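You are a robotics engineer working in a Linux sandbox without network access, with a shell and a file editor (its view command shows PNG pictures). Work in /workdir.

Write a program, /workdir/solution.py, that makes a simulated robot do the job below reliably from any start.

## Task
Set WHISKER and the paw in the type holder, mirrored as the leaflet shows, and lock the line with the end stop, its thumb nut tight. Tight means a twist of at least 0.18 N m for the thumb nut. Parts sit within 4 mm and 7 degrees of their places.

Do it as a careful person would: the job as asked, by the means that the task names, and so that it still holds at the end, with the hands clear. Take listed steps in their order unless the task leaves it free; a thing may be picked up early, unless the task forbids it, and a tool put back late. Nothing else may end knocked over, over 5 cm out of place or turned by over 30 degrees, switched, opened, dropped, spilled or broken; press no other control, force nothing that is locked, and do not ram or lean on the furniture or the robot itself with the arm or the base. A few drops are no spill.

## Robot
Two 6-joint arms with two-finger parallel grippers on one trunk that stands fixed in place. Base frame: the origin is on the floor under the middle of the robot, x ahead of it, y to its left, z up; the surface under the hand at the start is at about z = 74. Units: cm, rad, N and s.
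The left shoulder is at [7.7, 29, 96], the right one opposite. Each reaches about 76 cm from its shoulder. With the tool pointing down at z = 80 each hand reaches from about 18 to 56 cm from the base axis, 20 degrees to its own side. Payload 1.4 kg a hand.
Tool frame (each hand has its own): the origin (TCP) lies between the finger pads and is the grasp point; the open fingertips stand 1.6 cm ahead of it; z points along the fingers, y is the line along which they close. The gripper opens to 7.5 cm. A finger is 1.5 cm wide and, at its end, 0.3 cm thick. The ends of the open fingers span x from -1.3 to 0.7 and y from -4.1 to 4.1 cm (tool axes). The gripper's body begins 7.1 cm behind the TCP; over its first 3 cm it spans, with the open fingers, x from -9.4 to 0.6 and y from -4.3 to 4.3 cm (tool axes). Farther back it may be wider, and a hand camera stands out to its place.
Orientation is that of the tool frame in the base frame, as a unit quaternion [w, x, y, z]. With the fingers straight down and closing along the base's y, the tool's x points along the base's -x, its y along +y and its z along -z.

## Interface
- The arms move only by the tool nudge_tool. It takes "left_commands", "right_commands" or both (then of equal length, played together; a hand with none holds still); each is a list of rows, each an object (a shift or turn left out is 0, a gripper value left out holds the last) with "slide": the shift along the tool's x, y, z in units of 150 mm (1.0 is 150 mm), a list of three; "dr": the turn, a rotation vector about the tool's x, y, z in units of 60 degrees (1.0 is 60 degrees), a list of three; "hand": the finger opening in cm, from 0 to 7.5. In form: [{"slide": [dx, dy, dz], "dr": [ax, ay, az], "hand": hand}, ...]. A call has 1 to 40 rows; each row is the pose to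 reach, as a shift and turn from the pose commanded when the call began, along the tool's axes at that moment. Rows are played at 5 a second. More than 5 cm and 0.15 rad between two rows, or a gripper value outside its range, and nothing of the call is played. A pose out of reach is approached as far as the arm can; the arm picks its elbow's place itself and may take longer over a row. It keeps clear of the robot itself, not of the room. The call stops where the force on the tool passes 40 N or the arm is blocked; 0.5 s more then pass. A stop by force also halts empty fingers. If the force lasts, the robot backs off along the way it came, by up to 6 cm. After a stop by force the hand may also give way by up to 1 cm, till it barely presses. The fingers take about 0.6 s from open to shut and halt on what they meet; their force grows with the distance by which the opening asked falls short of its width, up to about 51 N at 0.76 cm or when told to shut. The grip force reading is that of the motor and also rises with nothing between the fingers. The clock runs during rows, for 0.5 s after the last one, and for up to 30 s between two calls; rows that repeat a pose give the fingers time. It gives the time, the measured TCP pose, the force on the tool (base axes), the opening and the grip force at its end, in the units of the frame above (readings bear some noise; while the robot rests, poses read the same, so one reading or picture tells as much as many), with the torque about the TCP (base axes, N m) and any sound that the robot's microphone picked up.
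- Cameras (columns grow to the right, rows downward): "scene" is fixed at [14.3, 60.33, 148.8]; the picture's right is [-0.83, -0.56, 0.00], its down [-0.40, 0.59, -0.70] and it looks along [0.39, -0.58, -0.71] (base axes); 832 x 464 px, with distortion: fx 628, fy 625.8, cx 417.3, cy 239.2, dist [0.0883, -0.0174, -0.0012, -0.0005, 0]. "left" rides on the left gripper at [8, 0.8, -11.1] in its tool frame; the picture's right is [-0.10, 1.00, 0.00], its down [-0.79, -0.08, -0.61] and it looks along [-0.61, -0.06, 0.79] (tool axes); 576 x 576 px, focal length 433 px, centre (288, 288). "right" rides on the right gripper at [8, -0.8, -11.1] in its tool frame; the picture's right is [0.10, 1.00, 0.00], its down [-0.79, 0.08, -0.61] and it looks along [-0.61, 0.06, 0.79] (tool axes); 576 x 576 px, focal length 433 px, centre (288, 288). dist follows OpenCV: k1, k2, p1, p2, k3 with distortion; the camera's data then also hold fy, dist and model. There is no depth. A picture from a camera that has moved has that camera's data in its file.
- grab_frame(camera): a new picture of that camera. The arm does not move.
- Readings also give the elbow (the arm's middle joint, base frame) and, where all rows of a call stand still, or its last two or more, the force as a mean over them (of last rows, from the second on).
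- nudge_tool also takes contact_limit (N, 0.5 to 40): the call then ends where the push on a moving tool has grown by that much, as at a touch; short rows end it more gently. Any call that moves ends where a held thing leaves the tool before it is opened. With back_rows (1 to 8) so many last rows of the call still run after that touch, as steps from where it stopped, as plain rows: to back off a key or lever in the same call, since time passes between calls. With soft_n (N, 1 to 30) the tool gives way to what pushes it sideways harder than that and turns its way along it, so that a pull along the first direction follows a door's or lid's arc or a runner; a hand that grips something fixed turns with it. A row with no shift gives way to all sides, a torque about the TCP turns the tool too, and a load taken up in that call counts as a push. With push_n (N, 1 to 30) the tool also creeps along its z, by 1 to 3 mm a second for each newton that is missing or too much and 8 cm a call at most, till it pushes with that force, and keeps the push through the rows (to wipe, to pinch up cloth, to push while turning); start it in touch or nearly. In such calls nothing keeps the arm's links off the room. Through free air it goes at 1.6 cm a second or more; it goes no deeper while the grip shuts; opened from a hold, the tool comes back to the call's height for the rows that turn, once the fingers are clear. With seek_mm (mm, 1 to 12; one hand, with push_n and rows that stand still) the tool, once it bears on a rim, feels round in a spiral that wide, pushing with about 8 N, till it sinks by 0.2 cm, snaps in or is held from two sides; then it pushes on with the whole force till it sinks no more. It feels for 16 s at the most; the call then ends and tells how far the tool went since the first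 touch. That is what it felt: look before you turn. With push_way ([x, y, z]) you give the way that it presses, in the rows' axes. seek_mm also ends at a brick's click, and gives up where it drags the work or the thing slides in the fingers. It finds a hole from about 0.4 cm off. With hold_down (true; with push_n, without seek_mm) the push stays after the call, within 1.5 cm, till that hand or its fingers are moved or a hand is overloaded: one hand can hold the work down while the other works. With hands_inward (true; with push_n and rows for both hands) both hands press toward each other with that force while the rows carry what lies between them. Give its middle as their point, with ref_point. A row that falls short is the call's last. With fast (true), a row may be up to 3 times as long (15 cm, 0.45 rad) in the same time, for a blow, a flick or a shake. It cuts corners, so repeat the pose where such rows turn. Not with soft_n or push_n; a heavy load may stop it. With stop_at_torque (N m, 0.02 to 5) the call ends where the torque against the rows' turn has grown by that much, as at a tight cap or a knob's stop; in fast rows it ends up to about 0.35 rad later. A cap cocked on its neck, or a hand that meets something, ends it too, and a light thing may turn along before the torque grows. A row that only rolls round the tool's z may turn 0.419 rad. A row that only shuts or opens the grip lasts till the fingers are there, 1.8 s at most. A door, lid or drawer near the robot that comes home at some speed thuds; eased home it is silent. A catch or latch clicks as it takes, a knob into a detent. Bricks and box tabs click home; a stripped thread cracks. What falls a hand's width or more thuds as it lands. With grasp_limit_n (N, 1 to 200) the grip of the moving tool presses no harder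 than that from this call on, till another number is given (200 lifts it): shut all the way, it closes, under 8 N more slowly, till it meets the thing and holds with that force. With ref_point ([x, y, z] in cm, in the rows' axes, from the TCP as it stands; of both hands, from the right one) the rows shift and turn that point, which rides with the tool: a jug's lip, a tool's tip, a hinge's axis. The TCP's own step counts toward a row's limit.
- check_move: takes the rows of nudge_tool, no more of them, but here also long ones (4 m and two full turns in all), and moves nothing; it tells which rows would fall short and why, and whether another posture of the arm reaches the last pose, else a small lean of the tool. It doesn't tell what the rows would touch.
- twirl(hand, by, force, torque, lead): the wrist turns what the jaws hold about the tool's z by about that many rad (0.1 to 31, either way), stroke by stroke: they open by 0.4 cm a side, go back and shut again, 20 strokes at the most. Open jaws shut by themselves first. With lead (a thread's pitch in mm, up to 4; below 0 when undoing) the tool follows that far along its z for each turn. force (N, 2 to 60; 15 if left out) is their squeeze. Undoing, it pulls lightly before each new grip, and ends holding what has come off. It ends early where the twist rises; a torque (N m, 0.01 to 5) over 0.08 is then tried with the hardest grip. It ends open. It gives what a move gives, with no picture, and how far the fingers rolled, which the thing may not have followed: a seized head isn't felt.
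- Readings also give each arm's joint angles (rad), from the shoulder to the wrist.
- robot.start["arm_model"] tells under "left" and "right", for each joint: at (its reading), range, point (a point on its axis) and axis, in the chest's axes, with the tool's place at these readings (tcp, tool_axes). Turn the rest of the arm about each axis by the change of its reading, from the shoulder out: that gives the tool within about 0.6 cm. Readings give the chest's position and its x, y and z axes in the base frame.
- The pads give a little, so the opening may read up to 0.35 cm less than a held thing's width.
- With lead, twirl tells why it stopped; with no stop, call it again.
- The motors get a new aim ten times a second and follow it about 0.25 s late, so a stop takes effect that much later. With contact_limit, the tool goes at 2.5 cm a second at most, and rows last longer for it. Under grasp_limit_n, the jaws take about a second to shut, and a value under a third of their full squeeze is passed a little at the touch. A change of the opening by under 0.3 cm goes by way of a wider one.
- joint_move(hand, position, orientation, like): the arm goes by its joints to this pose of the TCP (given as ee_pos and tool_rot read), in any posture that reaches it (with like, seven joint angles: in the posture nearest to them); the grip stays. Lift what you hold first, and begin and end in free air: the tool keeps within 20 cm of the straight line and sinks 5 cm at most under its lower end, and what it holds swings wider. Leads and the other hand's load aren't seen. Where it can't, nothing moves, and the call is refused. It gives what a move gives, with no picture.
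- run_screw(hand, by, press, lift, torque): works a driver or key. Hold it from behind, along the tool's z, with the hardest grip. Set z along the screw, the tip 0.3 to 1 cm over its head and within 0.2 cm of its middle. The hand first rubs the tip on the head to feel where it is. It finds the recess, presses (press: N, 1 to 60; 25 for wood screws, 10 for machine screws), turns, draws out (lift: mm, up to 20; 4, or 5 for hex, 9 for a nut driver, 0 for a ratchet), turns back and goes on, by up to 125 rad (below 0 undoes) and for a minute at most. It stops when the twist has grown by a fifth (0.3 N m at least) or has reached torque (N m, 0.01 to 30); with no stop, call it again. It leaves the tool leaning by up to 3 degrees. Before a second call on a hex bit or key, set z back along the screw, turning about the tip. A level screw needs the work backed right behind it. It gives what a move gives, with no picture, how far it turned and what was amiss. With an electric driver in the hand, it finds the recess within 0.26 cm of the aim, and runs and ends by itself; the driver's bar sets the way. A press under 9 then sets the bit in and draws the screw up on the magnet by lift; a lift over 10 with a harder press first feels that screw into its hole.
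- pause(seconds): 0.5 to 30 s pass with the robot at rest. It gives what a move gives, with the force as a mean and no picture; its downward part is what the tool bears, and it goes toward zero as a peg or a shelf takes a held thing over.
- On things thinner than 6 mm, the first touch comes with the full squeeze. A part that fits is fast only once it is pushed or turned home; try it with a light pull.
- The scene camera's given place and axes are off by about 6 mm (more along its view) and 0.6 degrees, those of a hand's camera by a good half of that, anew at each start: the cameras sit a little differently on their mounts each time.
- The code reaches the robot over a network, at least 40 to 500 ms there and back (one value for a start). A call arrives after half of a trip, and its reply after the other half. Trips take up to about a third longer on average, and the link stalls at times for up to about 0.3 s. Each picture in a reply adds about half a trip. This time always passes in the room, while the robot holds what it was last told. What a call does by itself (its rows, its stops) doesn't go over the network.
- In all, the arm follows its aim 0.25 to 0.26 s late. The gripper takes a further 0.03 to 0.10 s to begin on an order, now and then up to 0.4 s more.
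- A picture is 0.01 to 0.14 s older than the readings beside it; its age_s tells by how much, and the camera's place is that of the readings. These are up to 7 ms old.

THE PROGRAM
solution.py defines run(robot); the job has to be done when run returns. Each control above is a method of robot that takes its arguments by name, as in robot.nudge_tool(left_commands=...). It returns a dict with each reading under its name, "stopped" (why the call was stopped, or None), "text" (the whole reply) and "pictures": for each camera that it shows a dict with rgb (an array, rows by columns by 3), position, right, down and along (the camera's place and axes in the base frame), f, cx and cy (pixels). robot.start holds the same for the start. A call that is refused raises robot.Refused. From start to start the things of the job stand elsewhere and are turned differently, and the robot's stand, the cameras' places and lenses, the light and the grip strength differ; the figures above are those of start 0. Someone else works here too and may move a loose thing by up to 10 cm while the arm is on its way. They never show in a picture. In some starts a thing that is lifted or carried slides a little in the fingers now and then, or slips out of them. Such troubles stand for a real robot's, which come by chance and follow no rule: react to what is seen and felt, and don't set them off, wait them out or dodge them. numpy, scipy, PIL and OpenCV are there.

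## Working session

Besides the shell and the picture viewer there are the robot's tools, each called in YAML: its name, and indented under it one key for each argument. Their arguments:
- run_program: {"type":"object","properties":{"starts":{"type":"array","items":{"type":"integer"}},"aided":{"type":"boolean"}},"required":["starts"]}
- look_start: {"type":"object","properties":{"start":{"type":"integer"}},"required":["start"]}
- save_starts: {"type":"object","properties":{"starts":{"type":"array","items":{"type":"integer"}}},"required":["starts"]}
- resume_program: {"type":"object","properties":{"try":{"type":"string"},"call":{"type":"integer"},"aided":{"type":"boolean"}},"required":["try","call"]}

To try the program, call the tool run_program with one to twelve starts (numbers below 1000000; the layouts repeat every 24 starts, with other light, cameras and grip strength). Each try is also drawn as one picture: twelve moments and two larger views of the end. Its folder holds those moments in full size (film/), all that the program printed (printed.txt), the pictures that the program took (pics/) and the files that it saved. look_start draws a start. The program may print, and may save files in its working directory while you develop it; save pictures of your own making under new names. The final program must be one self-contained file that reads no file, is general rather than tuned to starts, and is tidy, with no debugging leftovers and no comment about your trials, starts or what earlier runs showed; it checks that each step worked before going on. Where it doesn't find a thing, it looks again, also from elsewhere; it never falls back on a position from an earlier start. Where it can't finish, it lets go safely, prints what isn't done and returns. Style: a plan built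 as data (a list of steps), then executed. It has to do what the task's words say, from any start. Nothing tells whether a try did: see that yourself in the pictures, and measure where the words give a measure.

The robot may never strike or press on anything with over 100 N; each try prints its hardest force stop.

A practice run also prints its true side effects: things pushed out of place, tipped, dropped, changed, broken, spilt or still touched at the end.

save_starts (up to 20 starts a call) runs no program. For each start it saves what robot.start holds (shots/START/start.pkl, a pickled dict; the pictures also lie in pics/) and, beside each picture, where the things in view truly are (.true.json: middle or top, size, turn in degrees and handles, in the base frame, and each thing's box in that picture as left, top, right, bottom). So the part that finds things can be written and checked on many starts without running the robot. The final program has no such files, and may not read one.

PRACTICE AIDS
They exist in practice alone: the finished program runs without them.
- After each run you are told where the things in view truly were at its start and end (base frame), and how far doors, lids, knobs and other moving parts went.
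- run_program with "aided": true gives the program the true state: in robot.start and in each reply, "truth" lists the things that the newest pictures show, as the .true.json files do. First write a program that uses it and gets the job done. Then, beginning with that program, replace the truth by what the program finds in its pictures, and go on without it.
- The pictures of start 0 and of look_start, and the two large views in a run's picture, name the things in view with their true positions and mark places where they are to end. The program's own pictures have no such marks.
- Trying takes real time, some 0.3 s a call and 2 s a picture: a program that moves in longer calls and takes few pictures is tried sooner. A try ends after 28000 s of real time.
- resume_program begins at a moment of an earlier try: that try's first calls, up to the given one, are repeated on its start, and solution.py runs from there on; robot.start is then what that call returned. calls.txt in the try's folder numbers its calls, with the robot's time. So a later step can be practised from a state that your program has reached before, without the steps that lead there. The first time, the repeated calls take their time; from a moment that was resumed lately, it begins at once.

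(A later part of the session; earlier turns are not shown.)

```bash
cd /workdir; cat src/e_find.py
```

```text
# ---------------------------------------------------------------------------------- finding things

BENCH = (18.0, 86.0, -40.0, 60.0)


def grid(area, step):
    return np.arange(area[0], area[1], step), np.arange(area[2], area[3], step)


def around(radius):
    """Level shifts of up to this length along x and y."""
    return box(*[np.arange(-radius, radius + 0.01, 0.12)] * 2, (0,))


def find_mat(views):
    """The red mat's least and greatest x and y."""
    xs, ys = grid(BENCH, 0.25)
    votes = np.zeros((len(ys), len(xs)))
    for view in views:
        rgb, valid = view.plan(shift(z=TABLE), xs, ys)
        r, g, b = np.moveaxis(np.log(rgb + 5), 2, 0)
        red = (r - g > 0.17) & (g - b < 0.75 * (r - g) - 0.02)
        distance = np.hypot(np.hypot(xs[None] - view.pose[0, 3], ys[:, None] - view.pose[1, 3]), 20)
        votes += np.where(red, 1, -1) * valid / distance ** 4
    labels, count = ndimage.label(ndimage.binary_opening(votes > 0, iterations=4))
    if count == 0:
        raise Setback("the mat wasn't found")
    mat = labels == np.bincount(labels[labels > 0]).argmax()
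    along, across = mat.sum(0), mat.sum(1)
    return np.r_[xs[along > 0.3 * along.max()][[0, -1]], ys[across > 0.3 * across.max()][[0, -1]]]


def guess_holder(view, area):
    """The pose, up to a half turn, of the grey patch that is most like the holder."""
    step = 0.4
    xs, ys = grid(np.add(area, [-12, 12, -12, 12]), step)
    rgb, valid = view.plan(shift(z=TABLE + 1.6), xs, ys)
    r, g, b = np.moveaxis(rgb, 2, 0)
    light = r + g + b + 30
    colour = np.maximum(r - b, 1.3 * np.abs(r - g)) / light
    grey = (np.clip(np.minimum((0.1 - colour) / 0.03, (light - 200) / 50), -1, 1) * valid).astype(np.float32)
    x, y = np.meshgrid(*[np.arange(-32, 33) * step] * 2)
    best = (-1, None)
    for yaw in np.arange(0, 180, 3) * DEG:
        out = np.maximum(np.abs(x * np.cos(yaw) + y * np.sin(yaw)) - 9.7,
                         np.abs(y * np.cos(yaw) - x * np.sin(yaw)) - 3.4)
        inside, rim = out < 0, (out > 0.3) & (out < 1.8)
        kernel = (inside / inside.sum() - rim / rim.sum()).astype(np.float32)
        _, score, _, (i, j) = cv2.minMaxLoc(cv2.filter2D(grey, -1, kernel)[30:-30, 30:-30])
        if score > best[0]:
            best = score, flat(xs[i + 30], ys[j + 30], yaw)
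    return best[1]


def lengthwise(view, poses, shape, others, slides):
    """For each of these like poses, shifted along its x by each of the slides (in steps of 0.05 cm): how well
    the holder's ends and the print on its label show there."""
    xs, eye = np.arange(-260, 261) / 20, view.pose[:3, 3]
    scores = np.zeros((len(poses), len(slides)))
    for y, z in STRIPS:
        strip = box(xs, y + np.array([-0.18, -0.06, 0.06, 0.18]), (z,))
        clear = ~shape.hides(strip.clip(-7, 7), carry(inverse(poses[0]), eye))
        for other, place in others:
            clear &= ~other.hides(carry(inverse(place) @ poses[0], strip), carry(inverse(place), eye))
        pixels = np.array([view.pixels(carry(pose, strip)) for pose in poses])
        valid = (view.shows(pixels) & clear).reshape(len(poses), -1, 4).all(2)
        valid = ndimage.binary_erosion(valid, np.ones((1, 9)))
        r, g, b = np.moveaxis(view.sample(view.tone, pixels).reshape(len(poses), -1, 4, 3).mean(2), 2, 0)
        greyer = ndimage.gaussian_filter1d(b - r, 1.2, order=1) * valid
        for side in (1, -1):
            step = np.maximum(-side * greyer[:, 260 + 193 * side + slides], 0)
            scores += step / (step + 0.04)
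        if (y, z) == STRIPS[0]:
            ink = (ndimage.grey_closing(g, (1, 14)) - g) * valid * (np.abs(xs - 2.5) < 7)
            prints = np.array([np.roll(np.pad(PRINT, 80), slide) for slide in slides])
            ink, prints = (v - ndimage.gaussian_filter1d(v, 25) for v in (ink, prints))
            norms = np.outer(np.linalg.norm(ink * valid, axis=1) + 0.1, np.linalg.norm(prints, axis=1))
            scores += 5 * (ink * valid) @ prints.T / norms
    return scores


def fit_holder(view, guess, shape=HOLDER, others=(), doubt=1.0, rise=0.6):
    """Fit the holder, or the shape that it has with the parts in it, from a guess with this much doubt (1: rough).
    others: shapes that hide it, with their poses. Its long edges tell all but where it lies along them and,
    seen from the side, how far it is; its ends and its label tell the rest."""
    spread = np.array([1e-3, 0.5, rise, 0.04, 0.04, 0.03]) * doubt
    fit = view.fit(shape.along_x(), guess, spread, others, reach=round(10 + 14 * doubt))
    if fit.cov is None:
        return fit
    cov = np.linalg.inv(np.linalg.inv(fit.cov) + np.diag(spread ** -2))
    tries = np.random.default_rng(0).normal(size=(40, 6)) * np.linspace(0, 2, 40)[:, None]
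    poses = [fit.pose @ shift(*shape.middle) @ from_vector(v) @ shift(*-shape.middle)
             for v in tries @ np.linalg.cholesky(cov).T]
    slides = np.arange(-round(50 * doubt), round(50 * doubt) + 1)
    scores = lengthwise(view, poses, shape, others, slides) - 0.01 * np.sum(tries ** 2, 1)[:, None]
    best, slide = np.unravel_index(scores.argmax(), scores.shape)
    fit = view.fit(shape, poses[best] @ shift(slides[slide] / 20), [0.04, 0.1, 0.1, 0.01, 0.01, 0.01], others, reach=2)
    if fit.cov is not None:
        fit.marks, fit.cov = scores.max(), np.linalg.inv(np.linalg.inv(fit.cov) + np.diag([150, 0, 0, 0, 0, 0]))
    fit.margin = scores.max() - scores[:, np.abs(slides - slides[slide]) > 4].max() #D
    fit.pick = best, slides[slide] #D
    return fit


def is_brass(rgb):
    r, g, b = np.moveaxis(np.log(rgb + 5), -1, 0)
    return (g - b > 0.52) & (r - g > -0.05) & (r - g < 0.85)


def is_black(rgb):
    r, g, b = np.moveaxis(np.log(rgb + 5), -1, 0)
    return (g - b < 0.35) & (((np.abs(r - g) < 0.15) & (np.abs(g - b) < 0.14) & (g < np.log(125))) | (g < np.log(36)))


def patches(view, area, colour, height):
    """The spots on the bench where the picture has a patch of this colour, for things of that height."""
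    xs, ys = grid(area, 0.15)
    rgb, valid = view.plan(shift(z=TABLE + height / 2), xs, ys)
    nearest = ndimage.distance_transform_edt(~valid, return_distances=False, return_indices=True)
    ground = cv2.medianBlur(np.uint8(rgb[tuple(nearest)]), 51)
    odd = np.abs(np.log((rgb + 10) / (ground + 10.0))).max(2) > 0.22
    mask = ndimage.binary_closing(colour(rgb) & odd & valid, iterations=2).astype(np.float32)
    mass = cv2.GaussianBlur(mask, (0, 0), 6)
    peaks = (mass == ndimage.maximum_filter(mass, 13)) & (mass > 0.16)
    spots = [np.array([xs[i], ys[j], TABLE]) for j, i in zip(*np.nonzero(peaks))]
    return [spot for spot in spots if np.linalg.norm(view.pose[:3, 3] - spot) < 48]


def glyph_template(part, yaw=0.0):
    """The relief and the extent of the face on a grid of 29 x 29 points, 0.1 cm apart."""
    x, y = np.meshgrid(*[np.arange(-14, 15, dtype=np.float32) / 10] * 2)
    u, v = np.float32([x * np.cos(yaw) + y * np.sin(yaw), y * np.cos(yaw) - x * np.sin(yaw)])
    relief = cv2.remap(part.glyph, 200 + 100 * u, 200 + 100 * v, cv2.INTER_LINEAR)
    return relief.ravel(), ((np.abs(u) < part.size[0] / 2) & (np.abs(v) < DEPTH / 2)).ravel()


def correlate(pictures, reliefs, faces):
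    """The correlation of each picture with each relief within its face."""
    count = faces.sum(1)
    reliefs = (reliefs - ((reliefs * faces).sum(1) / count)[:, None]) * faces
    spread = np.maximum(pictures ** 2 @ faces.T - (pictures @ faces.T) ** 2 / count, 0) + 15 ** 2 * count
    return pictures @ reliefs.T / np.sqrt(spread * (reliefs ** 2).sum(1))


def read_glyph(view, spot, types):
    """The three types whose faces are most like what stands near this spot, each with a rough pose."""
    steps = np.arange(-26, 27) / 10
    rgb, _ = view.plan(shift(*spot) @ shift(z=RELIEF), steps, steps)
    windows = np.lib.stride_tricks.sliding_window_view(rgb[..., 1], (29, 29)).reshape(-1, 29 * 29)
    yaws, found = np.arange(36) * 10 * DEG, []
    for part in types:
        scores = correlate(windows, *map(np.float32, zip(*[glyph_template(part, yaw) for yaw in yaws])))
        j, i, k = np.unravel_index(scores.argmax(), (25, 25, 36))
        found.append((scores.max(), part, shift(*spot) @ flat((i - 12) / 10, (j - 12) / 10, yaws[k], 0)))
    return [entry[1:] for entry in sorted(found, key=lambda entry: -entry[0])[:3] if entry[0] > 0.5]


def likeness(view, part, pose, on_stud=False):
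    """How well the top of the part shows there, from 0 to 1."""
    if part.glyph is not None:
        steps = np.arange(-14, 15) / 10
        rgb, valid = view.plan(pose @ shift(z=RELIEF), steps, steps)
        relief, face = glyph_template(part)
        face = face & valid.ravel()
        if face.sum() < 40:
            return 0.0
        return float(correlate(rgb[..., 1].reshape(1, -1), relief[None], np.float32(face[None]))[0, 0])

    def colours(*circle):
        return view.sample(view.rgb, view.pixels(carry(pose, ring(*circle))))

    if part.alike == 0:
        top, hole = colours(0.8, part.size[2]), colours(0.1, part.size[2])
        dark = np.clip((0.9 - hole[:, 1].mean() / (top[:, 1].mean() + 1)) / 0.35, 0, 1)
        brass_or_glare = top[:, 1] > np.minimum(1.25 * top[:, 2] + 10, 215)
        return float(brass_or_glare.mean() * (1 if on_stud else dark))
    black = is_black(colours(0.65, part.size[2], 0.8)).mean() * (1 - is_black(colours(3.0, 0.7)).mean())
    return float(black if on_stud else black * semblance(view, part, pose))


def semblance(view, part, pose, others=()):
    """How well the sides of a part in any pose show there, from 0 to 1: with its face or hole, or else plain."""
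    eye = view.pose[:3, 3]
    toward = carry(inverse(pose), eye) - part.shape.middle
    scores, weights = [0.5], [1.0]
    for normal, points, bright in part.sides:
        points, facing = carry(pose, points), normal @ toward / np.linalg.norm(toward)
        clear = view.shows(view.pixels(points))
        for other, place in others:
            clear &= ~other.hides(carry(inverse(place), points), carry(inverse(place), eye))
        if facing > 0.2 and clear.sum() > 20:
            tone, bright = view.sample(view.tone, view.pixels(points[clear]))[:, 1], bright[clear]
            match = np.mean((tone - tone.mean()) * bright) / ((tone.std() + 0.005) * (bright.std() + 1e-6))
            scores.append(np.clip(match / 0.7, 0, 1) if bright.std() > 0.1 else np.exp(-(tone.std() / 0.3) ** 2))
            weights.append(facing * clear.sum())
    return np.average(scores, weights=weights)


def fit_part(view, part, guess, others=(), rise=0.25, known=False):
    """Fit a part that rests on something from a rough guess. Unless it is known to be that part,
    its support includes its likeness."""
    up = guess[2, :3] ** 2
    turns = np.maximum(0.06 * up, 0.01 if up.max() > 0.995 else 0.08) * [1, 1, 1 if part.alike else 1e-3]
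    fit = view.fit(part.shape, guess, np.r_[0.2 + (rise - 0.2) * up, turns], others, reach=7)
    if fit.support > 0 and not known:
        fit.support *= max(likeness(view, part, fit.pose), 0) ** 0.5
    return fit


def rough_poses(view, spot, parts):
    """How those of the parts that may stand near this spot would stand there, as (part, pose)."""
    found = read_glyph(view, spot, [part for part in parts if part.glyph is not None])
    for part in parts:
        if part.glyph is None:
            yaws = np.arange(0, 360, 7.5) * DEG if part.alike else [0]
            pose = view.scan(part.shape, [shift(*spot) @ turn(z=yaw) for yaw in yaws], around(1.3))
            found += [(part, pose @ turn(z=yaw)) for yaw in (0, np.pi)[:1 + part.alike]]
    return found


def colour_of(part):
    return is_black if part.name == "end stop" else is_brass


def find_parts(view, area, parts):
    """Every sight of a part that stands upright on the bench, as (part, fit)."""
    sights = []
    for colour, height in ((is_brass, 2.0), (is_black, 1.4)):
        rivals = [part for part in parts.values() if colour_of(part) is colour]
        for spot in patches(view, area, colour, height):
            fits = [(part, fit_part(view, part, pose)) for part, pose in rough_poses(view, spot, rivals)]
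            sights.append(max(fits, key=lambda sight: sight[1].support))
    return [(part, fit) for part, fit in sights if fit.support > 0.58 and fit.shown > 0.8]


def fit_fallen(views, part, middle, others):
    """Fit a part that lies anyhow near this point in several pictures: first its outline, flat on a side or
    else leaning, then which of its sides is which."""
    area, height = np.repeat(middle[:2], 2) + [-7, 7, -7, 7], middle[2] - TABLE
    found = [[spot + [0, 0, height] for spot in patches(view, area, colour_of(part), 2 * height)] for view in views]
    for radius in (3.0, 1.5):
        spots = [min((spot for spot in own if np.linalg.norm(spot - middle) < radius),
                     key=lambda spot: np.linalg.norm(spot - middle), default=middle) for own in found]
        middle = np.median(spots, 0)
    centred, slides = shift(*-part.shape.middle), around(1.2)

    def slid(rotation):
        return [view.slide(part.shape, shift(*spot) @ rotation @ centred, slides) for view, spot in zip(views, spots)]

    def fitted(rotation):
        fits = [fit_part(view, part, pose, others, 0.5, known=True) for view, (_, pose) in zip(views, slid(rotation))]
        for view, fit in zip(views, fits):
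            fit.support *= semblance(view, part, fit.pose, others) ** 0.5
        weights = np.array([(fit.support > 0) * fit.shown + 1e-3 for fit in fits])
        supports = np.array([fit.support for fit in fits])
        middles = [carry(fit.pose, part.shape.middle) for fit in fits]
        pose = fits[np.argmax(supports * weights)].pose.copy()
        pose[:3, 3] = np.average(middles, 0, weights * supports ** 2 + 1e-6) - pose[:3, :3] @ part.shape.middle
        return Fit(settled(pose), np.average(supports, weights=weights), weights.sum())

    level = [turn(z=yaw * DEG) @ side for yaw in np.arange(0, 180, 6) for side in (turn(), turn(x=np.pi / 2), turn(y=np.pi / 2))]
    leaning = [turn(*vector) for vector in Rotation.random(1500, 0).as_rotvec()]
    best = Fit(shift(*middle))
    for rotations, count in ((level, 1), (leaning, 2)):
        outlines = sorted(rotations, key=lambda rotation: -sum(score for score, _ in slid(rotation)))[:count]
        fits = [fitted(outline @ side) for outline in outlines for side in CUBE]
        fits.sort(key=lambda fit: -fit.support); print('   fallen',[('%.2f'%f.support,round(lean_of(f.pose)/DEG)) for f in fits[:5]]) #D
        fit = max(fits, key=lambda fit: fit.support)
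        best = fit if fit.support > best.support + 0.03 else best
        if best.support > 0.75:
            break
    return best
```

```bash
cd /workdir; cat src/f_bench.py
```

```text
# ---------------------------------------------------------------------------------- the bench

LEAFLET_GAP, LEAFLET_LEAN = 5.0, 25 * DEG
HOVER = 6.0


class Bench:
    """What is known of the work place, and the moves and looks that keep it up to date."""

    def __init__(self, robot):
        self.calibration = Calibration()
        self.arms = []
        self.arms += [Arm(robot, hand, self.calibration, self.arms) for hand in HANDS]
        self.parts = make_parts()
        self.fitted = {}
        self.mat = None
        self.active = self.last_view = None

    @property
    def holder(self):
        return self.calibration.holder

    @property
    def area(self):
        return self.mat + [-5, 5.5, -9, 9]

    @property
    def landmark(self):
        """The shape of the holder with the parts that are in it."""
        shape = HOLDER
        for part, place in self.fitted.items():
            shape = shape.joined(part.shape, place)
        return shape

    @property
    def missing(self):
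        """The parts that are not in the holder yet."""
        return [part for part in self.parts.values() if part not in self.fitted]

    def aloft(self, part, pose):
        """Whether a part in this pose lies on the holder or against it, rather than flat on the bench."""
        high = part.floor(pose) > TABLE + 0.7 or np.abs(pose[2, :3]).max() < 0.99
        return high and self.from_holder(carry(pose, part.shape.middle)) < 1

    def loose(self, but=None):
        return [(part.shape, part.pose) for part in self.missing if part.pose is not None and part is not but]

    def before_leaflet(self, points):
        """How far these points stay in front of the leaflet that leans back behind the mat."""
        foot = (58.0 if self.mat is None else self.mat[1]) + LEAFLET_GAP
        return np.min(foot + (points[:, 2] - TABLE) * np.tan(LEAFLET_LEAN) - points[:, 0])

    def room(self, pose, opening, things):
        """The least distance of the hand in this pose from the things, the bench, the leaflet and the trunk."""
        fingers = carry(pose, np.vstack(both_fingers(FINGER_POINTS, opening)))
        body = carry(pose, BODY_POINTS)
        least = min(self.before_leaflet(fingers), self.before_leaflet(body) - 1, body[:, 2].min() - TABLE - 0.3,
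                    2 * (fingers[:, 2].min() - TABLE), from_trunk(pose))
        for points, margin in ((fingers, 0), (body, 0.8)):
            points = points[points[:, 2] < TABLE + STUD_TOP + 1.5]
            for shape, place in things if len(points) else ():
                if apart(place, pose) < 22:
                    least = min(least, shape.distance(carry(inverse(place), points)) - margin)
        return least

    def overhang(self, pose):
        """How far the hand in this pose hangs low over what lies to the sides of the mat."""
        body = carry(pose, BODY_POINTS)
        ys = body[body[:, 2] < TABLE + 3, 1]
        return np.max([self.mat[2] - 4 - ys, ys - self.mat[3] - 4], initial=0)

    def travel(self, arm, pose, opening=None):
        """Bring the hand to this pose over all that stands on the bench, with the other one out of the way."""
        if self.active is not arm:
            self.park(self.arms[1 - self.arms.index(arm)])
            self.active = arm
        self.fly(arm, pose, opening)

    def fly(self, arm, pose, opening=None):
        floor = min(pose[2, 3], TABLE + HOVER + 2.8)
        if arm.pose[2, 3] < floor - 1.5 and apart(arm.pose, pose) > 2:
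            arm.move(arm.above(floor - arm.pose[2, 3]))
        path = arm.line(arm.reach(pose))
        for i, q in enumerate(path[:-1]):
            tool = self.calibration.tool(arm.hand, q - arm.droop)
            points = carry(tool, np.vstack([BODY_POINTS, *both_fingers(FINGER_LINE, OPEN)]))
            back = max(0, 1.5 - self.before_leaflet(points))
            up = max(0, floor - tool[2, 3], floor - 3 - points[:, 2].min())
            safer = arm.solve(shift(-back, 0, up) @ tool, 0.02)
            path[i] = q if safer is None else safer + arm.droop
        if not arm.play(path, opening):
            raise Setback(f"the {arm.hand} arm was stopped on its way")

    def park(self, arm):
        pose = shift(22, 40 * arm.side, 98) @ pointing(0.5 * arm.side, 0)
        if apart(arm.pose, pose) > 4:
            self.fly(arm, pose)

    def outlook(self, arm, point, distance, heading=None, tilts=(0, 15, 30, 42)):
        """A pose from which the arm's camera has this point well in view, or None."""
        if heading is None:
            heading = arm.bearing(point)
        for farther, tilt in itertools.product((0, 6, 12, 20), tilts):
            spot = carry(arm.eye, np.array([0, -0.34, 0.94]) * (distance + farther))
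            pose = shift(*point) @ pointing(heading, tilt * DEG) @ shift(*-spot)
            clear = pose[2, 3] > TABLE + HOVER + 2 and self.room(pose, OPEN, []) > 2
            if clear and arm.solve(pose, 0.15) is not None:
                return pose
        return None

    def gaze(self, arm, *wishes):
        pose = self.outlook(arm, *wishes)
        if pose is None:
            return None
        self.travel(arm, pose)
        return arm.look()

    def views_of(self, point):
        """Near pictures of a point from the front and from as far round it as the arms get."""
        arms, views = sorted(self.arms, key=lambda arm: np.hypot(*(point - arm.shoulder)[:2])), []
        for headings in ([2.3, 2.0, 1.7, 1.4, 1.1, 0.8], [0], [-2.3, -2.0, -1.7, -1.4, -1.1, -0.8]):
            for heading, arm in itertools.product(headings, arms):
                view = self.gaze(arm, point, 20, heading, (25, 12, 38))
                if view is not None:
                    views.append(view)
                    break
        return views

    def nearest_arm(self, point):
        return min(self.arms, key=lambda arm: np.hypot(*(point - arm.shoulder)[:2]))

    def lookouts(self, near):
        """Points all over the work place, the nearest to this one first."""
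        x0, x1, y0, y1 = self.area
        points = box(np.linspace(x0 + 7, x1 - 7, 3), np.linspace(y0 + 9, y1 - 9, 3), (TABLE,))
        return sorted(points, key=lambda point: np.linalg.norm(point - near))

    def from_holder(self, point):
        """How far a point on the bench is from the holder's plate; below 0 under it."""
        return np.max(np.abs(carry(inverse(self.holder), point)[:2]) - HOLDER.corners.max(0)[:2])

    def off_mat(self, point):
        return max(0, *(self.mat[::2] - point[:2]), *(point[:2] - self.mat[1::2]))

    def spot_holder(self, view, others=()):
        """The holder's fit in this picture, wherever it lies, or None. The calibration learns from it."""
        fit = fit_holder(view, self.holder, self.landmark, others)
        if fit.merit < 0.75:
            guess = guess_holder(view, self.area)
            if abs(wrap(yaw_of(guess) - yaw_of(self.holder))) > np.pi / 2:
                guess = guess @ turn(z=np.pi)
            rivals = [fit_holder(view, pose, self.landmark, others) for pose in (fit.pose, guess)]
            fit = max([fit] + [rival for rival in rivals if rival.shown > 0.25], key=lambda fit: fit.merit)
        seen = inverse(view.pose) @ fit.pose
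        x, y = fit.pose[:2, 3]
        likely = self.area[0] < x < self.area[1] and self.area[2] < y < self.area[3] and (
            fit.merit > 0.66 or apart(fit.pose, self.holder) < 3)
        if not (fit.sure and likely and self.calibration.see_holder(view, fit)):
            print('   no holder %.2f %.2f %.2f'%(fit.support,fit.marks,fit.shown)) #D
            return None
        view.arm.aim_view(view)
        fit.pose = view.pose @ seen
        return fit

    def find_holder(self, arm=None, x=0.0, swing=0.0):
        """Look for the holder: where it was (at this x on it, from this side), then from other sides, then all over."""
        middle = carry(self.holder, HOLDER.middle + [x, 0, 0])
        arm = arm or self.nearest_arm(middle)
        looks = [(middle, 25, side) for side in (swing, 0.7, -0.7)] + [(point, 34, 0) for point in self.lookouts(middle)]
        for point, distance, side in looks:
            self.last_view = self.gaze(arm, point, distance, arm.bearing(point) + side)
            fit = self.last_view and self.spot_holder(self.last_view)
            if fit is not None:
                self.take_stock([self.last_view])
                return fit
        raise Setback("the holder wasn't found")

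    def measure(self, view, holder, part, guesses, known=True):
        """The best fit of a part on the holder from these guesses, which are poses in the holder's frame."""
        others = HOLDER
        for other, pose in self.fitted.items():
            others = others if other is part else others.joined(other.shape, pose)
        spread = [0.15, 0.06, 0.1, 0.02, 0.02, 0.02 if part.alike else 1e-4]
        fits = [view.fit(part.shape, holder.pose @ guess, spread, [(others, holder.pose)], reach=5) for guess in guesses]
        for fit in fits if part.name != "end stop" or not known else ():
            on_stud = np.linalg.norm(offset(fit.pose, holder.pose @ part.place)[[0, 1, 5]]) < 0.5
            fit.support *= max(likeness(view, part, fit.pose, on_stud), 0) ** 0.5
        return max(fits, key=lambda fit: fit.support)

    def in_place(self, parts, height=0.0):
        """Look at the holder; gives those of the parts that stand in their places, at this height."""
        found = []
        for swing in (0, 0.8, -0.8):
            rest = [part for part in parts if part not in found]
            if not rest:
                break
            holder = self.find_holder(x=0.6 * np.mean([part.place[0, 3] for part in rest]), swing=swing)
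            for part in rest:
                place = shift(z=height) @ part.place
                fit = self.measure(self.last_view, holder, part, [shift(x) @ place for x in (0, -0.3, -0.6)])
                off = offset(inverse(holder.pose) @ fit.pose, place)
                print('  END',part.name,'%.2f'%fit.support,off[:3],off[3:]/DEG) #D
                if fit.support > 0.4 and np.abs(off[:3]).max() < 0.38 and np.abs(off[3:]).max() < 7 * DEG:
                    found.append(part)
        return found

    def weigh_ends(self, view, lead):
        """Spot the holder and add up by how much it fits better than end for end; turn it round if that is below 0."""
        fit = self.spot_holder(view)
        if fit is not None:
            lead += fit.merit - fit_holder(view, fit.pose @ turn(z=np.pi), doubt=0.3).merit
        if lead < 0:
            self.calibration.loosen_holder(0, 0, self.holder @ turn(z=np.pi))
        return abs(lead)

    def get_to_know(self):
        """Look the bench over, find the mat and the holder, and calibrate both arms on the holder."""
        views = []
        for arm, y in zip(self.arms[::-1], (-6, 28)):
            own = [self.gaze(arm, (x, y, TABLE), 36, 0) for x in (32, 48, 63)]
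            arm.find_fingers(own)
            views += own
        mat = find_mat(views)
        guesses = [(view, guess_holder(view, mat)) for view in views]
        sights = [(view, fit_holder(view, pose @ turn(z=yaw))) for view, pose in guesses for yaw in (0, np.pi)]
        view, fit = max(sights, key=lambda sight: sight[1].merit * min(sight[1].shown, 0.7))
        if not fit.sure:
            raise Setback("the holder wasn't found")
        self.mat = mat
        self.calibration.loosen_holder(10, 1, fit.pose)
        lead = self.weigh_ends(view, 0.0)
        for arm in self.arms:
            for heading, distance, *tilts in ((-60, 25), (0, 30), (0, 24, (33,)), (60, 25)):
                middle = carry(self.holder, HOLDER.middle)
                view = self.gaze(arm, middle, distance, arm.bearing(middle) + heading * DEG, *tilts)
                if view is not None:
                    lead = self.weigh_ends(view, lead)
                    views.append(view)
        for view in views:
            view.arm.aim_view(view)
        self.mat = find_mat(views)
        self.take_stock(views)
        print('vote',round(lead,2),'mat',self.mat,'missing',[n for n,p in self.parts.items() if p.pose is None]) #D

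    def take_stock(self, views):
        """Note each missing part where these pictures show it best. Gives where they show upright parts."""
        best, spots = {part: -1 for part in self.missing if part.pose is None}, []
        for view in views if best else ():
            for part, fit in find_parts(view, self.area, self.parts):
                merit = fit.support - 0.01 * np.linalg.norm(fit.pose[:3, 3] - view.pose[:3, 3])
                if self.from_holder(fit.pose[:3, 3]) > 0:
                    spots.append(fit.pose)
                    if merit > best.get(part, 1):
                        best[part], part.pose = merit, levelled(fit.pose)
        return spots

    def strays(self, view, part, upright):
        """The spots where this picture has something of the part's colour that is none of the upright parts."""
        known = upright + [pose for _, pose in self.loose()]
        view = copy.copy(view)
        view.free = view.free.copy()
        for other, place in self.fitted.items():
            view.cover(carry(self.holder @ place, other.shape.corners), 6)
        spots = [spot for spot in patches(view, self.area, colour_of(part), 2.0) if self.from_holder(spot) > 0.5]
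        spots += [spot for spot in patches(view, self.area, colour_of(part), 5.0) if self.from_holder(spot) < 1]
        return [spot for spot in spots if self.before_leaflet(spot[None]) > 0
                and all(apart(shift(*spot), pose) > 1.3 for pose in known)]

    def study(self, part, spot):
        """Look at what lies at this spot from several sides. If it is the part, note how it lies."""
        near = self.from_holder(spot)
        heights = [1] if near > 0 else [3.2, 4.2, 2.2]
        views, least = self.views_of(spot + [0, 0, heights[0]]), 0.62
        for height in heights if views else ():
            fit = fit_fallen(views, part, spot + [0, 0, height], [(self.landmark, self.holder)] * bool(near < 4))
            print('  study',part.name,spot,height,len(views),'%.2f %.2f'%(fit.support,fit.shown),'lean %.0f'%(lean_of(fit.pose)/DEG),carry(fit.pose,part.shape.middle)) #D
            if fit.support > least and fit.shown > 0.7:
                part.pose, least = fit.pose, fit.support
            if least > 0.75:
                return

    def search_holder(self, part, x=0.0, swing=0.0):
        """Look whether a missing part stands in the holder's channel, on its stud or elsewhere on it."""
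        holder = self.find_holder(x=x, swing=swing)
        view, guesses = self.last_view, [shift(z=z) @ part.place for z in (0, THREAD)]
        if part.pose is None:
            for spot in box(np.arange(-8, 9, 2.0), (-2, 0, 2), (PLATE, RAIL_TOP)):
                guesses += [inverse(holder.pose) @ pose for _, pose in rough_poses(view, carry(holder.pose, spot), [part])]
            guesses[2:] = [pose for pose in guesses[2:] if self.landmark.distance(carry(pose, part.shape.middle[None])) > 0.1]
            fit = self.measure(view, holder, part, guesses, known=False)
            print('  on holder',part.name,'%.2f'%fit.support,to_vector(inverse(holder.pose)@fit.pose)) #D
            if fit.support > 0.58 and self.from_holder(fit.pose[:3, 3]) < 0:
                part.pose = levelled(fit.pose, fit.pose[2, 3])

    def search(self, part):
        """Look for a missing part: first about where it was lost, then all over, then from other sides.
        One that was lost may have fallen over."""
        if part.pose is not None:
            return
        near = carry(self.holder, HOLDER.middle) if part.lost is None else part.lost
        rounds = [[(point, 28, swing)] for swing in (0, 0.9) for point in self.lookouts(near)]
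        if part.lost is not None:
            rounds.insert(0, [(near + [x, 0, 0], 33, 0) for x in (-5, 7)])
            if self.from_holder(near) < 3:
                self.search_holder(part, 0.6 * carry(inverse(self.holder), near)[0])
        studied = []
        for count, looks in enumerate(rounds):
            strays = []
            for point, distance, swing in looks:
                arm = self.nearest_arm(point)
                view = part.pose is None and self.gaze(arm, point, distance, arm.bearing(point) + swing * arm.side)
                if view:
                    strays += self.strays(view, part, self.take_stock([view]))
            for spot in sorted(strays, key=lambda spot: np.linalg.norm(spot - near) + 3 * self.off_mat(spot)):
                likely = np.linalg.norm(spot - near) + 3 * self.off_mat(spot) < 22 + 2 * count
                if part.pose is None and part.lost is not None and likely and all(
                        np.linalg.norm(spot - other) > 2 for other in studied):
                    studied.append(spot)
                    self.study(part, spot)
        for x, swing in ((-4, 0.8), (4, -0.8)):
            if part.pose is None:
                self.search_holder(part, x, swing)
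        if part.pose is None:
            raise Setback(f"the {part.name} wasn't found")
```

```bash
cd /workdir; cat src/g_plan.py
```

```text
# ---------------------------------------------------------------------------------- choosing moves

LEAD = 1.0
EASY_REACH, TRAIL = 48.0, 16.3


@dataclass(eq=False)
class Grasp:
    """A way to hold a part: the tool's pose in the part's frame, the width between the fingers, how far
    they are askew, whether the part can be set in the holder like that, how awkward it is, and the poses
    in which the part can be put down with it."""
    arm: Arm
    part: Part
    pose: np.ndarray
    width: float
    skew: float
    final: bool
    cost: float
    rests: tuple = (np.eye(4),)

    @cached_property
    def kind(self):
        return self.part.name, self.arm.hand, *self.pose[:3, [0, 2]].round(2).ravel()

    def hovering(self, pose):
        """The tool's pose when the part is raised from this pose to where it is carried."""
        return shift(z=TABLE + HOVER - self.part.floor(pose)) @ pose @ self.pose


def finger_span(pose, top):
    """How far along x a pad in this pose reaches at the least and the most below that height."""
    points = carry(pose, FINGER_POINTS[np.abs(FINGER_POINTS[:, 1]) < 1e-6])
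    xs = points[points[:, 2] < top, 0]
    return xs.min(), xs.max()


def pinch(tilt, tips):
    """The tool's pose with its fingertips at this height and the ends of its pads about the z axis."""
    pose = pointing(0, tilt)
    pose = shift(z=tips - carry(pose, FINGER_LINE)[:, 2].min()) @ pose
    return shift(-np.mean(finger_span(pose, tips + 0.65))) @ pose


def grasps(arms, part):
    """The grasps from above. On a type that is to be set, the pads stay behind its leading side. To reach
    far, the hand tilts steeply and comes askew, so that the part turns as the fingers shut."""
    tips = {"end stop": 0.75, "thumb nut": 0.6}.get(part.name, 1.15)
    skews = (0, -15, 15, -30, 30) if part.alike else (0,)
    ways = [(tilt, 0) for tilt in (0, 15, 30, -15)] + list(itertools.product((42, 50), skews))
    for quarter, (tilt, skew) in itertools.product(range(4 if part.alike else 1), ways):
        length, width = part.size[1::-1] if quarter % 2 else part.size[:2]
        final = quarter % 2 == 0 and (tilt <= 30 if part.alike else tilt == 0)
        pose = pinch(tilt * DEG, tips)
        if part.glyph is not None and final:
            low, high = finger_span(pose, RELIEF)
            pose = shift(min(0, length / 2 - 0.12 - high) if quarter == 0 else max(0, 0.12 - length / 2 - low)) @ pose
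        if abs(carry(pose, FINGER_LINE[2:4])[:, 0].mean()) < length / 2 - 0.05:
            back = max(length / 2 - 1.3, 0) * (tilt == 50)
            pose = turn(z=quarter * np.pi / 2) @ shift(-back) @ turn(z=skew * DEG) @ pose
            span = width * np.cos(skew * DEG) + length * np.sin(abs(skew) * DEG)
            cost = (tilt / 20) ** 2 + 0.3 * (tilt < 0) + abs(skew) / 8
            for arm in arms:
                yield Grasp(arm, part, pose, span, skew * DEG, final, cost)


def fallen_grasps(arms, part, pose):
    """The grasps from above on a part that has fallen and lies like this. With the two steepest ones,
    the hand can tilt over by a right angle and put it down on the next side."""
    def deep(extent):
        return max(extent / 2 - 0.4, 0.45)

    for side in CUBE:
        if side[2] @ pose[2] < 0.45 or part.alike == 0 and side[1, 2]:
            continue
        length, width, height = np.abs(side[:3, :3]) @ np.ptp(part.shape.corners, axis=0)
        rest = part.resting(side)
        ways = [(pinch(tilt * DEG, tips), 0, tilt / 20 + (tips > deep(height)), (rest,))
                for tilt in (0, 20) for tips in (deep(height), height - 0.6)]
        ways += [(turn(z=skew * DEG) @ pinch(45 * DEG, deep(height)), skew * DEG, 4 + abs(skew) / 8, (rest,))
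                 for skew in ((0, -15, 15, -30, 30) if part.alike else (0,))]
        for tilt in (49 * DEG, -41 * DEG):
            tool, sign = pinch(tilt, deep(height)), np.sign(tilt)
            ahead = length / 2 - deep(length) - (sign * carry(tool, FINGER_LINE)[:, 0]).max()
            ways.append((shift(sign * ahead) @ tool, 0, 4, (rest, part.resting(turn(y=sign * np.pi / 2) @ side))))
        for (tool, skew, cost, rests), arm in itertools.product(ways, arms):
            span = width * np.cos(skew) + length * np.sin(abs(skew))
            yield Grasp(arm, part, inverse(rest) @ tool, span, skew, False, cost, rests)


def aliases(part, pose):
    """The poses that are the same as this one for a part of that symmetry."""
    count = part.alike or 12
    return [pose @ turn(z=2 * np.pi * k / count) for k in range(count)]


def stretch(q):
    """How awkward a posture is: with a straight elbow the arm is hard to steer."""
    tight = np.maximum(0.35 - np.minimum(q - LOWEST, HIGHEST - q), 0).sum()
    return 3 * tight + 0.15 * abs(q[5]) + (max(1.05 - q[2], 0) / 0.2) ** 2


def spot_of(pose):
    """Where a pose is on the bench, as a complex number."""
    return complex(*pose[:2, 3])


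class Planner:
    """Finds out how a part gets into the holder: at once, or by way of a spot where it is gripped anew;
    and how the holder gets to where the arms reach it well."""

    def __init__(self, bench):
        self.bench = bench
        self.rng = np.random.default_rng(0)
        self.mishaps = collections.Counter()

    def effort(self, grasp, pose, things, spare):
        """How awkward the grasp is on a part in this pose, with the fingers opened by spare; inf if it won't do."""
        tool = pose @ grasp.pose
        high = grasp.arm.solve(grasp.hovering(pose), 0.09) if tool[2, 2] < -0.55 else None
        if high is None or grasp.arm.solve(tool, 0.09) is None:
            return np.inf
        room = self.bench.room(tool, grasp.width + spare, things)
        if room < 0.15:
            return np.inf
        cramped = 3 * max(0.8 - room, 0) + 2 * self.bench.overhang(tool)
        return grasp.cost + stretch(high) + cramped + 0.6 * self.mishaps[grasp.kind] ** 2

    def takes(self, part, ways, pose):
        """The grasps that work on the part when it stands loose in this pose, as (effort, grasp, alias)."""
        holder = self.bench.holder
        if self.bench.aloft(part, pose):
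            holder = shift(z=-0.6) @ holder  # the fingertips may touch the rails
        else:
            pose = shift(z=TABLE - part.floor(pose)) @ pose
        things = [*self.bench.loose(part), (self.bench.landmark, holder)]
        options = [(self.effort(grasp, alias, things, 1.2), grasp, alias)
                   for grasp in ways for alias in aliases(part, pose)]
        return sorted((option for option in options if option[0] < np.inf), key=lambda option: option[0])

    def sets(self, part, ways, holder, things):
        """The grasps with which the part can be set in the holder, as (effort, grasp, place)."""
        places = [part.place] if part.alike else aliases(part, part.place)
        options = [(grasp.cost + max(self.effort(grasp, holder @ shift(-back) @ place, things, 1.0)
                                     for back in (-1.0, LEAD)), grasp, place)
                   for grasp in ways if grasp.final for place in places]
        return sorted((option for option in options if option[0] < np.inf), key=lambda option: option[0])

    def free_spots(self, part, course):
        """Poses in which the part could be put down on the mat, clear of all else, in random order."""
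        things = self.bench.loose(part) + [(HOLDER, pose) for pose in course[::-3] + course[:1]]
        for _ in range(1500):
            x, y = self.rng.uniform(self.bench.mat[::2] + 2, self.bench.mat[1::2] - 2)
            if all(shape.distance(carry(inverse(place), [(x, y, TABLE + 0.5)])) > 2.6 + part.size[0] / 2
                   for shape, place in things):
                yield flat(x, y, self.rng.uniform(-np.pi, np.pi))

    def route(self, part, course=None):
        """The part's next move, as (grasp, pose to take it in, where to put it, whether that is its place).
        With the holder's course given, it is a move out of its way."""
        bench, best, route = self.bench, np.inf, None
        ways = list(grasps(bench.arms, part))
        takes = self.takes(part, ways, part.pose)
        sets = self.sets(part, ways, course[-1], []) if course else self.sets(part, ways, bench.holder, bench.loose(part))
        if not takes or not sets:
            raise Setback(f"no arm can bring the {part.name} to its place")
        for (first, grasp, alias), (last, same, place) in itertools.product(takes, () if course else sets):
            if grasp is same and first + last < best:
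                best, route = first + last, (grasp, alias, place, True)
        firsts = {grasp: (effort, alias) for effort, grasp, alias in takes[:8][::-1]}
        lasts = {grasp: effort for effort, grasp, _ in sets[::-1] if effort < sets[0][0] + 2}
        least = takes[0][0] + sets[0][0] + 4
        for count, spot in enumerate(self.free_spots(part, course or [bench.holder])):
            if best < least + 0.5 + 0.04 * count:
                break
            onward = [effort + lasts[grasp] for effort, grasp, _ in self.takes(part, lasts, spot)]
            for effort, grasp, alias in self.takes(part, firsts, spot) if onward else ():
                total = firsts[grasp][0] + effort + min(onward) + 4 + 0.02 * apart(spot, part.pose)
                if total < best:
                    best, route = total, (grasp, firsts[grasp][1], alias, False)
        if route is None:
            raise Setback(f"there is no room to grip the {part.name} anew")
        print('route',part.name,'%.1f'%best,'n',count,route[0].arm.hand,'tilt %.0f'%(np.arccos(-route[0].pose[2,2])/DEG),'skew %.0f'%(route[0].skew/DEG),'q %.0f'%(np.arctan2(route[0].pose[0,1],route[0].pose[1,1])/DEG),part.pose[:2,3],route[3] or route[2][:2,3]) #D
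        return route

    def righting(self, part):
        """A fallen part's next move, like that of route: upright, else onto its side, else to where that can be done."""
        bench, best, route = self.bench, np.inf, None

        def onward(pose):
            if lean_of(pose) < 0.1:
                return min([6] + [option[0] for option in self.takes(part, finals, pose)])
            ways = [grasp for grasp in fallen_grasps(bench.arms, part, pose) if lean_of(grasp.rests[-1]) < lean_of(pose) - 1]
            return min([np.inf] + [option[0] for option in self.takes(part, ways, pose)])

        finals = [grasp for grasp in grasps(bench.arms, part) if grasp.final]
        things = [*bench.loose(part), (bench.landmark, bench.holder)]
        takes = self.takes(part, list(fallen_grasps(bench.arms, part, part.pose)), part.pose)
        for quarters in range(3):
            options = [(*take, rest) for take in takes for rest in take[1].rests if round(lean_of(rest) / (90 * DEG)) == quarters]
            for count, spot in enumerate(self.free_spots(part, [bench.holder]) if options else ()):
                if count > 500 or best < options[0][0] + 5 + 0.05 * count:
                    break
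                for first, grasp, alias, rest in options[:4]:
                    total = first + self.effort(grasp, spot @ rest, things, 1.2) + 0.02 * apart(spot, part.pose)
                    total += onward(spot @ rest) if total < best else 0
                    if total < best:
                        best, route = total, (grasp, alias, spot @ rest, False)
            if route is not None:
                print('righting',part.name,'%.1f'%best,'n',count,route[0].arm.hand,'lean %.0f -> %.0f'%(lean_of(part.pose)/DEG,lean_of(route[2])/DEG),'tilt %.0f'%(np.arccos(-(route[1]@route[0].pose)[2,2])/DEG),'skew %.0f'%(route[0].skew/DEG),part.pose[:2,3],route[2][:2,3]) #D
                return route
        raise Setback(f"no arm can stand the {part.name} up")

    def resting_spot(self, part, grasp):
        """A handy pose in which to put down a part that is held like this."""
        options = [option for spot in itertools.islice(self.free_spots(part, [self.bench.holder]), 80)
                   for option in self.takes(part, [grasp], spot @ grasp.rests[0])[:1]]
        if not options:
            raise Setback(f"there is no room to put the {part.name} down")
        return min(options, key=lambda option: option[0] + 0.05 * apart(option[2], grasp.arm.pose))[2]

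    def strain(self, stud, axis):
        """By how many cm the empty places lie beyond easy reach, with the holder's stud there and its x that way."""
        worst = 0
        for part in self.bench.missing:
            place, least = stud + (part.place[0, 3] - STUD_X) * axis, np.inf
            for arm, sign in itertools.product(self.bench.arms, (1, -1)):
                span = place - complex(*arm.shoulder[:2])
                heading = sign * axis if part.alike else span / abs(span)
                wrist = span + WRIST_TO_TCP[0] * heading
                least = np.minimum(least, np.where(np.abs(np.angle(heading / wrist)) < 1.75, np.abs(wrist), np.inf))
            worst = np.maximum(worst, least - EASY_REACH)
        return worst

    def course(self):
        """If the holder lies too far: the arm that is to tow it by its stud, its poses on the way and the
        parts that stand there. It trails behind like a cart."""
        bench, rng = self.bench, np.random.default_rng(0)
        start, axes = spot_of(bench.holder @ shift(STUD_X)), [np.full(6000, np.exp(1j * yaw_of(bench.holder)))]
        strain = self.strain(start, axes[0][0])
        if strain < 2.5:
            return None
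        end, bend = rng.normal(size=(2, 6000, 2)) @ [1, 1j] * rng.uniform(3, 16, 6000)
        t = np.linspace(0, 1, 25)[:, None]
        studs = start + t * end + t * (1 - t) * bend
        for step in np.diff(studs, axis=0):
            axes.append(axes[-1] * np.exp(-1j * (step / axes[-1]).imag / TRAIL))
        axes = np.array(axes)
        middles = studs - STUD_X * axes
        blocked = {}
        for part in bench.missing:
            if part.pose is not None:
                local = (spot_of(part.pose) - middles) / axes
                gap = np.maximum(np.abs(local.real) - 9.7, np.abs(local.imag) - 3.4)
                blocked[part] = gap.min(0) < np.minimum(2.0 + part.size[0] / 2, gap[0] - 0.3)
        corners = middles + axes * np.array([9.7 + 3.4j, 9.7 - 3.4j, -9.7 + 3.4j, -9.7 - 3.4j])[:, None, None]
        x0, x1, y0, y1 = bench.mat
        off_mat = np.max([x0 - corners.real, corners.real - x1, y0 - corners.imag, corners.imag - y1], axis=(0, 1))
        spans = np.array([np.abs(studs - complex(*arm.shoulder[:2])).max(0) for arm in bench.arms])
        left = self.strain(studs[-1], axes[-1])
        cost = (0.12 * np.abs(np.diff(studs, axis=0)).sum(0) + 2.2 * sum(blocked.values()) + 3 * left
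                + 10 * np.maximum(off_mat.max(0) - np.maximum(off_mat[0], 1), 0) + 2 * np.maximum(spans.min(0) - 61, 0))
        k = cost.argmin()
        if left[k] > strain - 1.5:
            return None
        poses = [flat(middle.real, middle.imag, np.angle(axis)) for middle, axis in zip(middles[:, k], axes[:, k])]
        print('course strain %.1f -> %.1f cost %.1f'%(strain,left[k],cost[k]),np.round(studs[[0,12,-1],k],1),'yaw %.0f %.0f'%(yaw_of(poses[0])/DEG,yaw_of(poses[-1])/DEG),'span %.0f'%spans[:,k].min(),[p.name for p in blocked if blocked[p][k]]) #D
        return bench.arms[spans[:, k].argmin()], poses, [part for part in blocked if blocked[part][k]]
```

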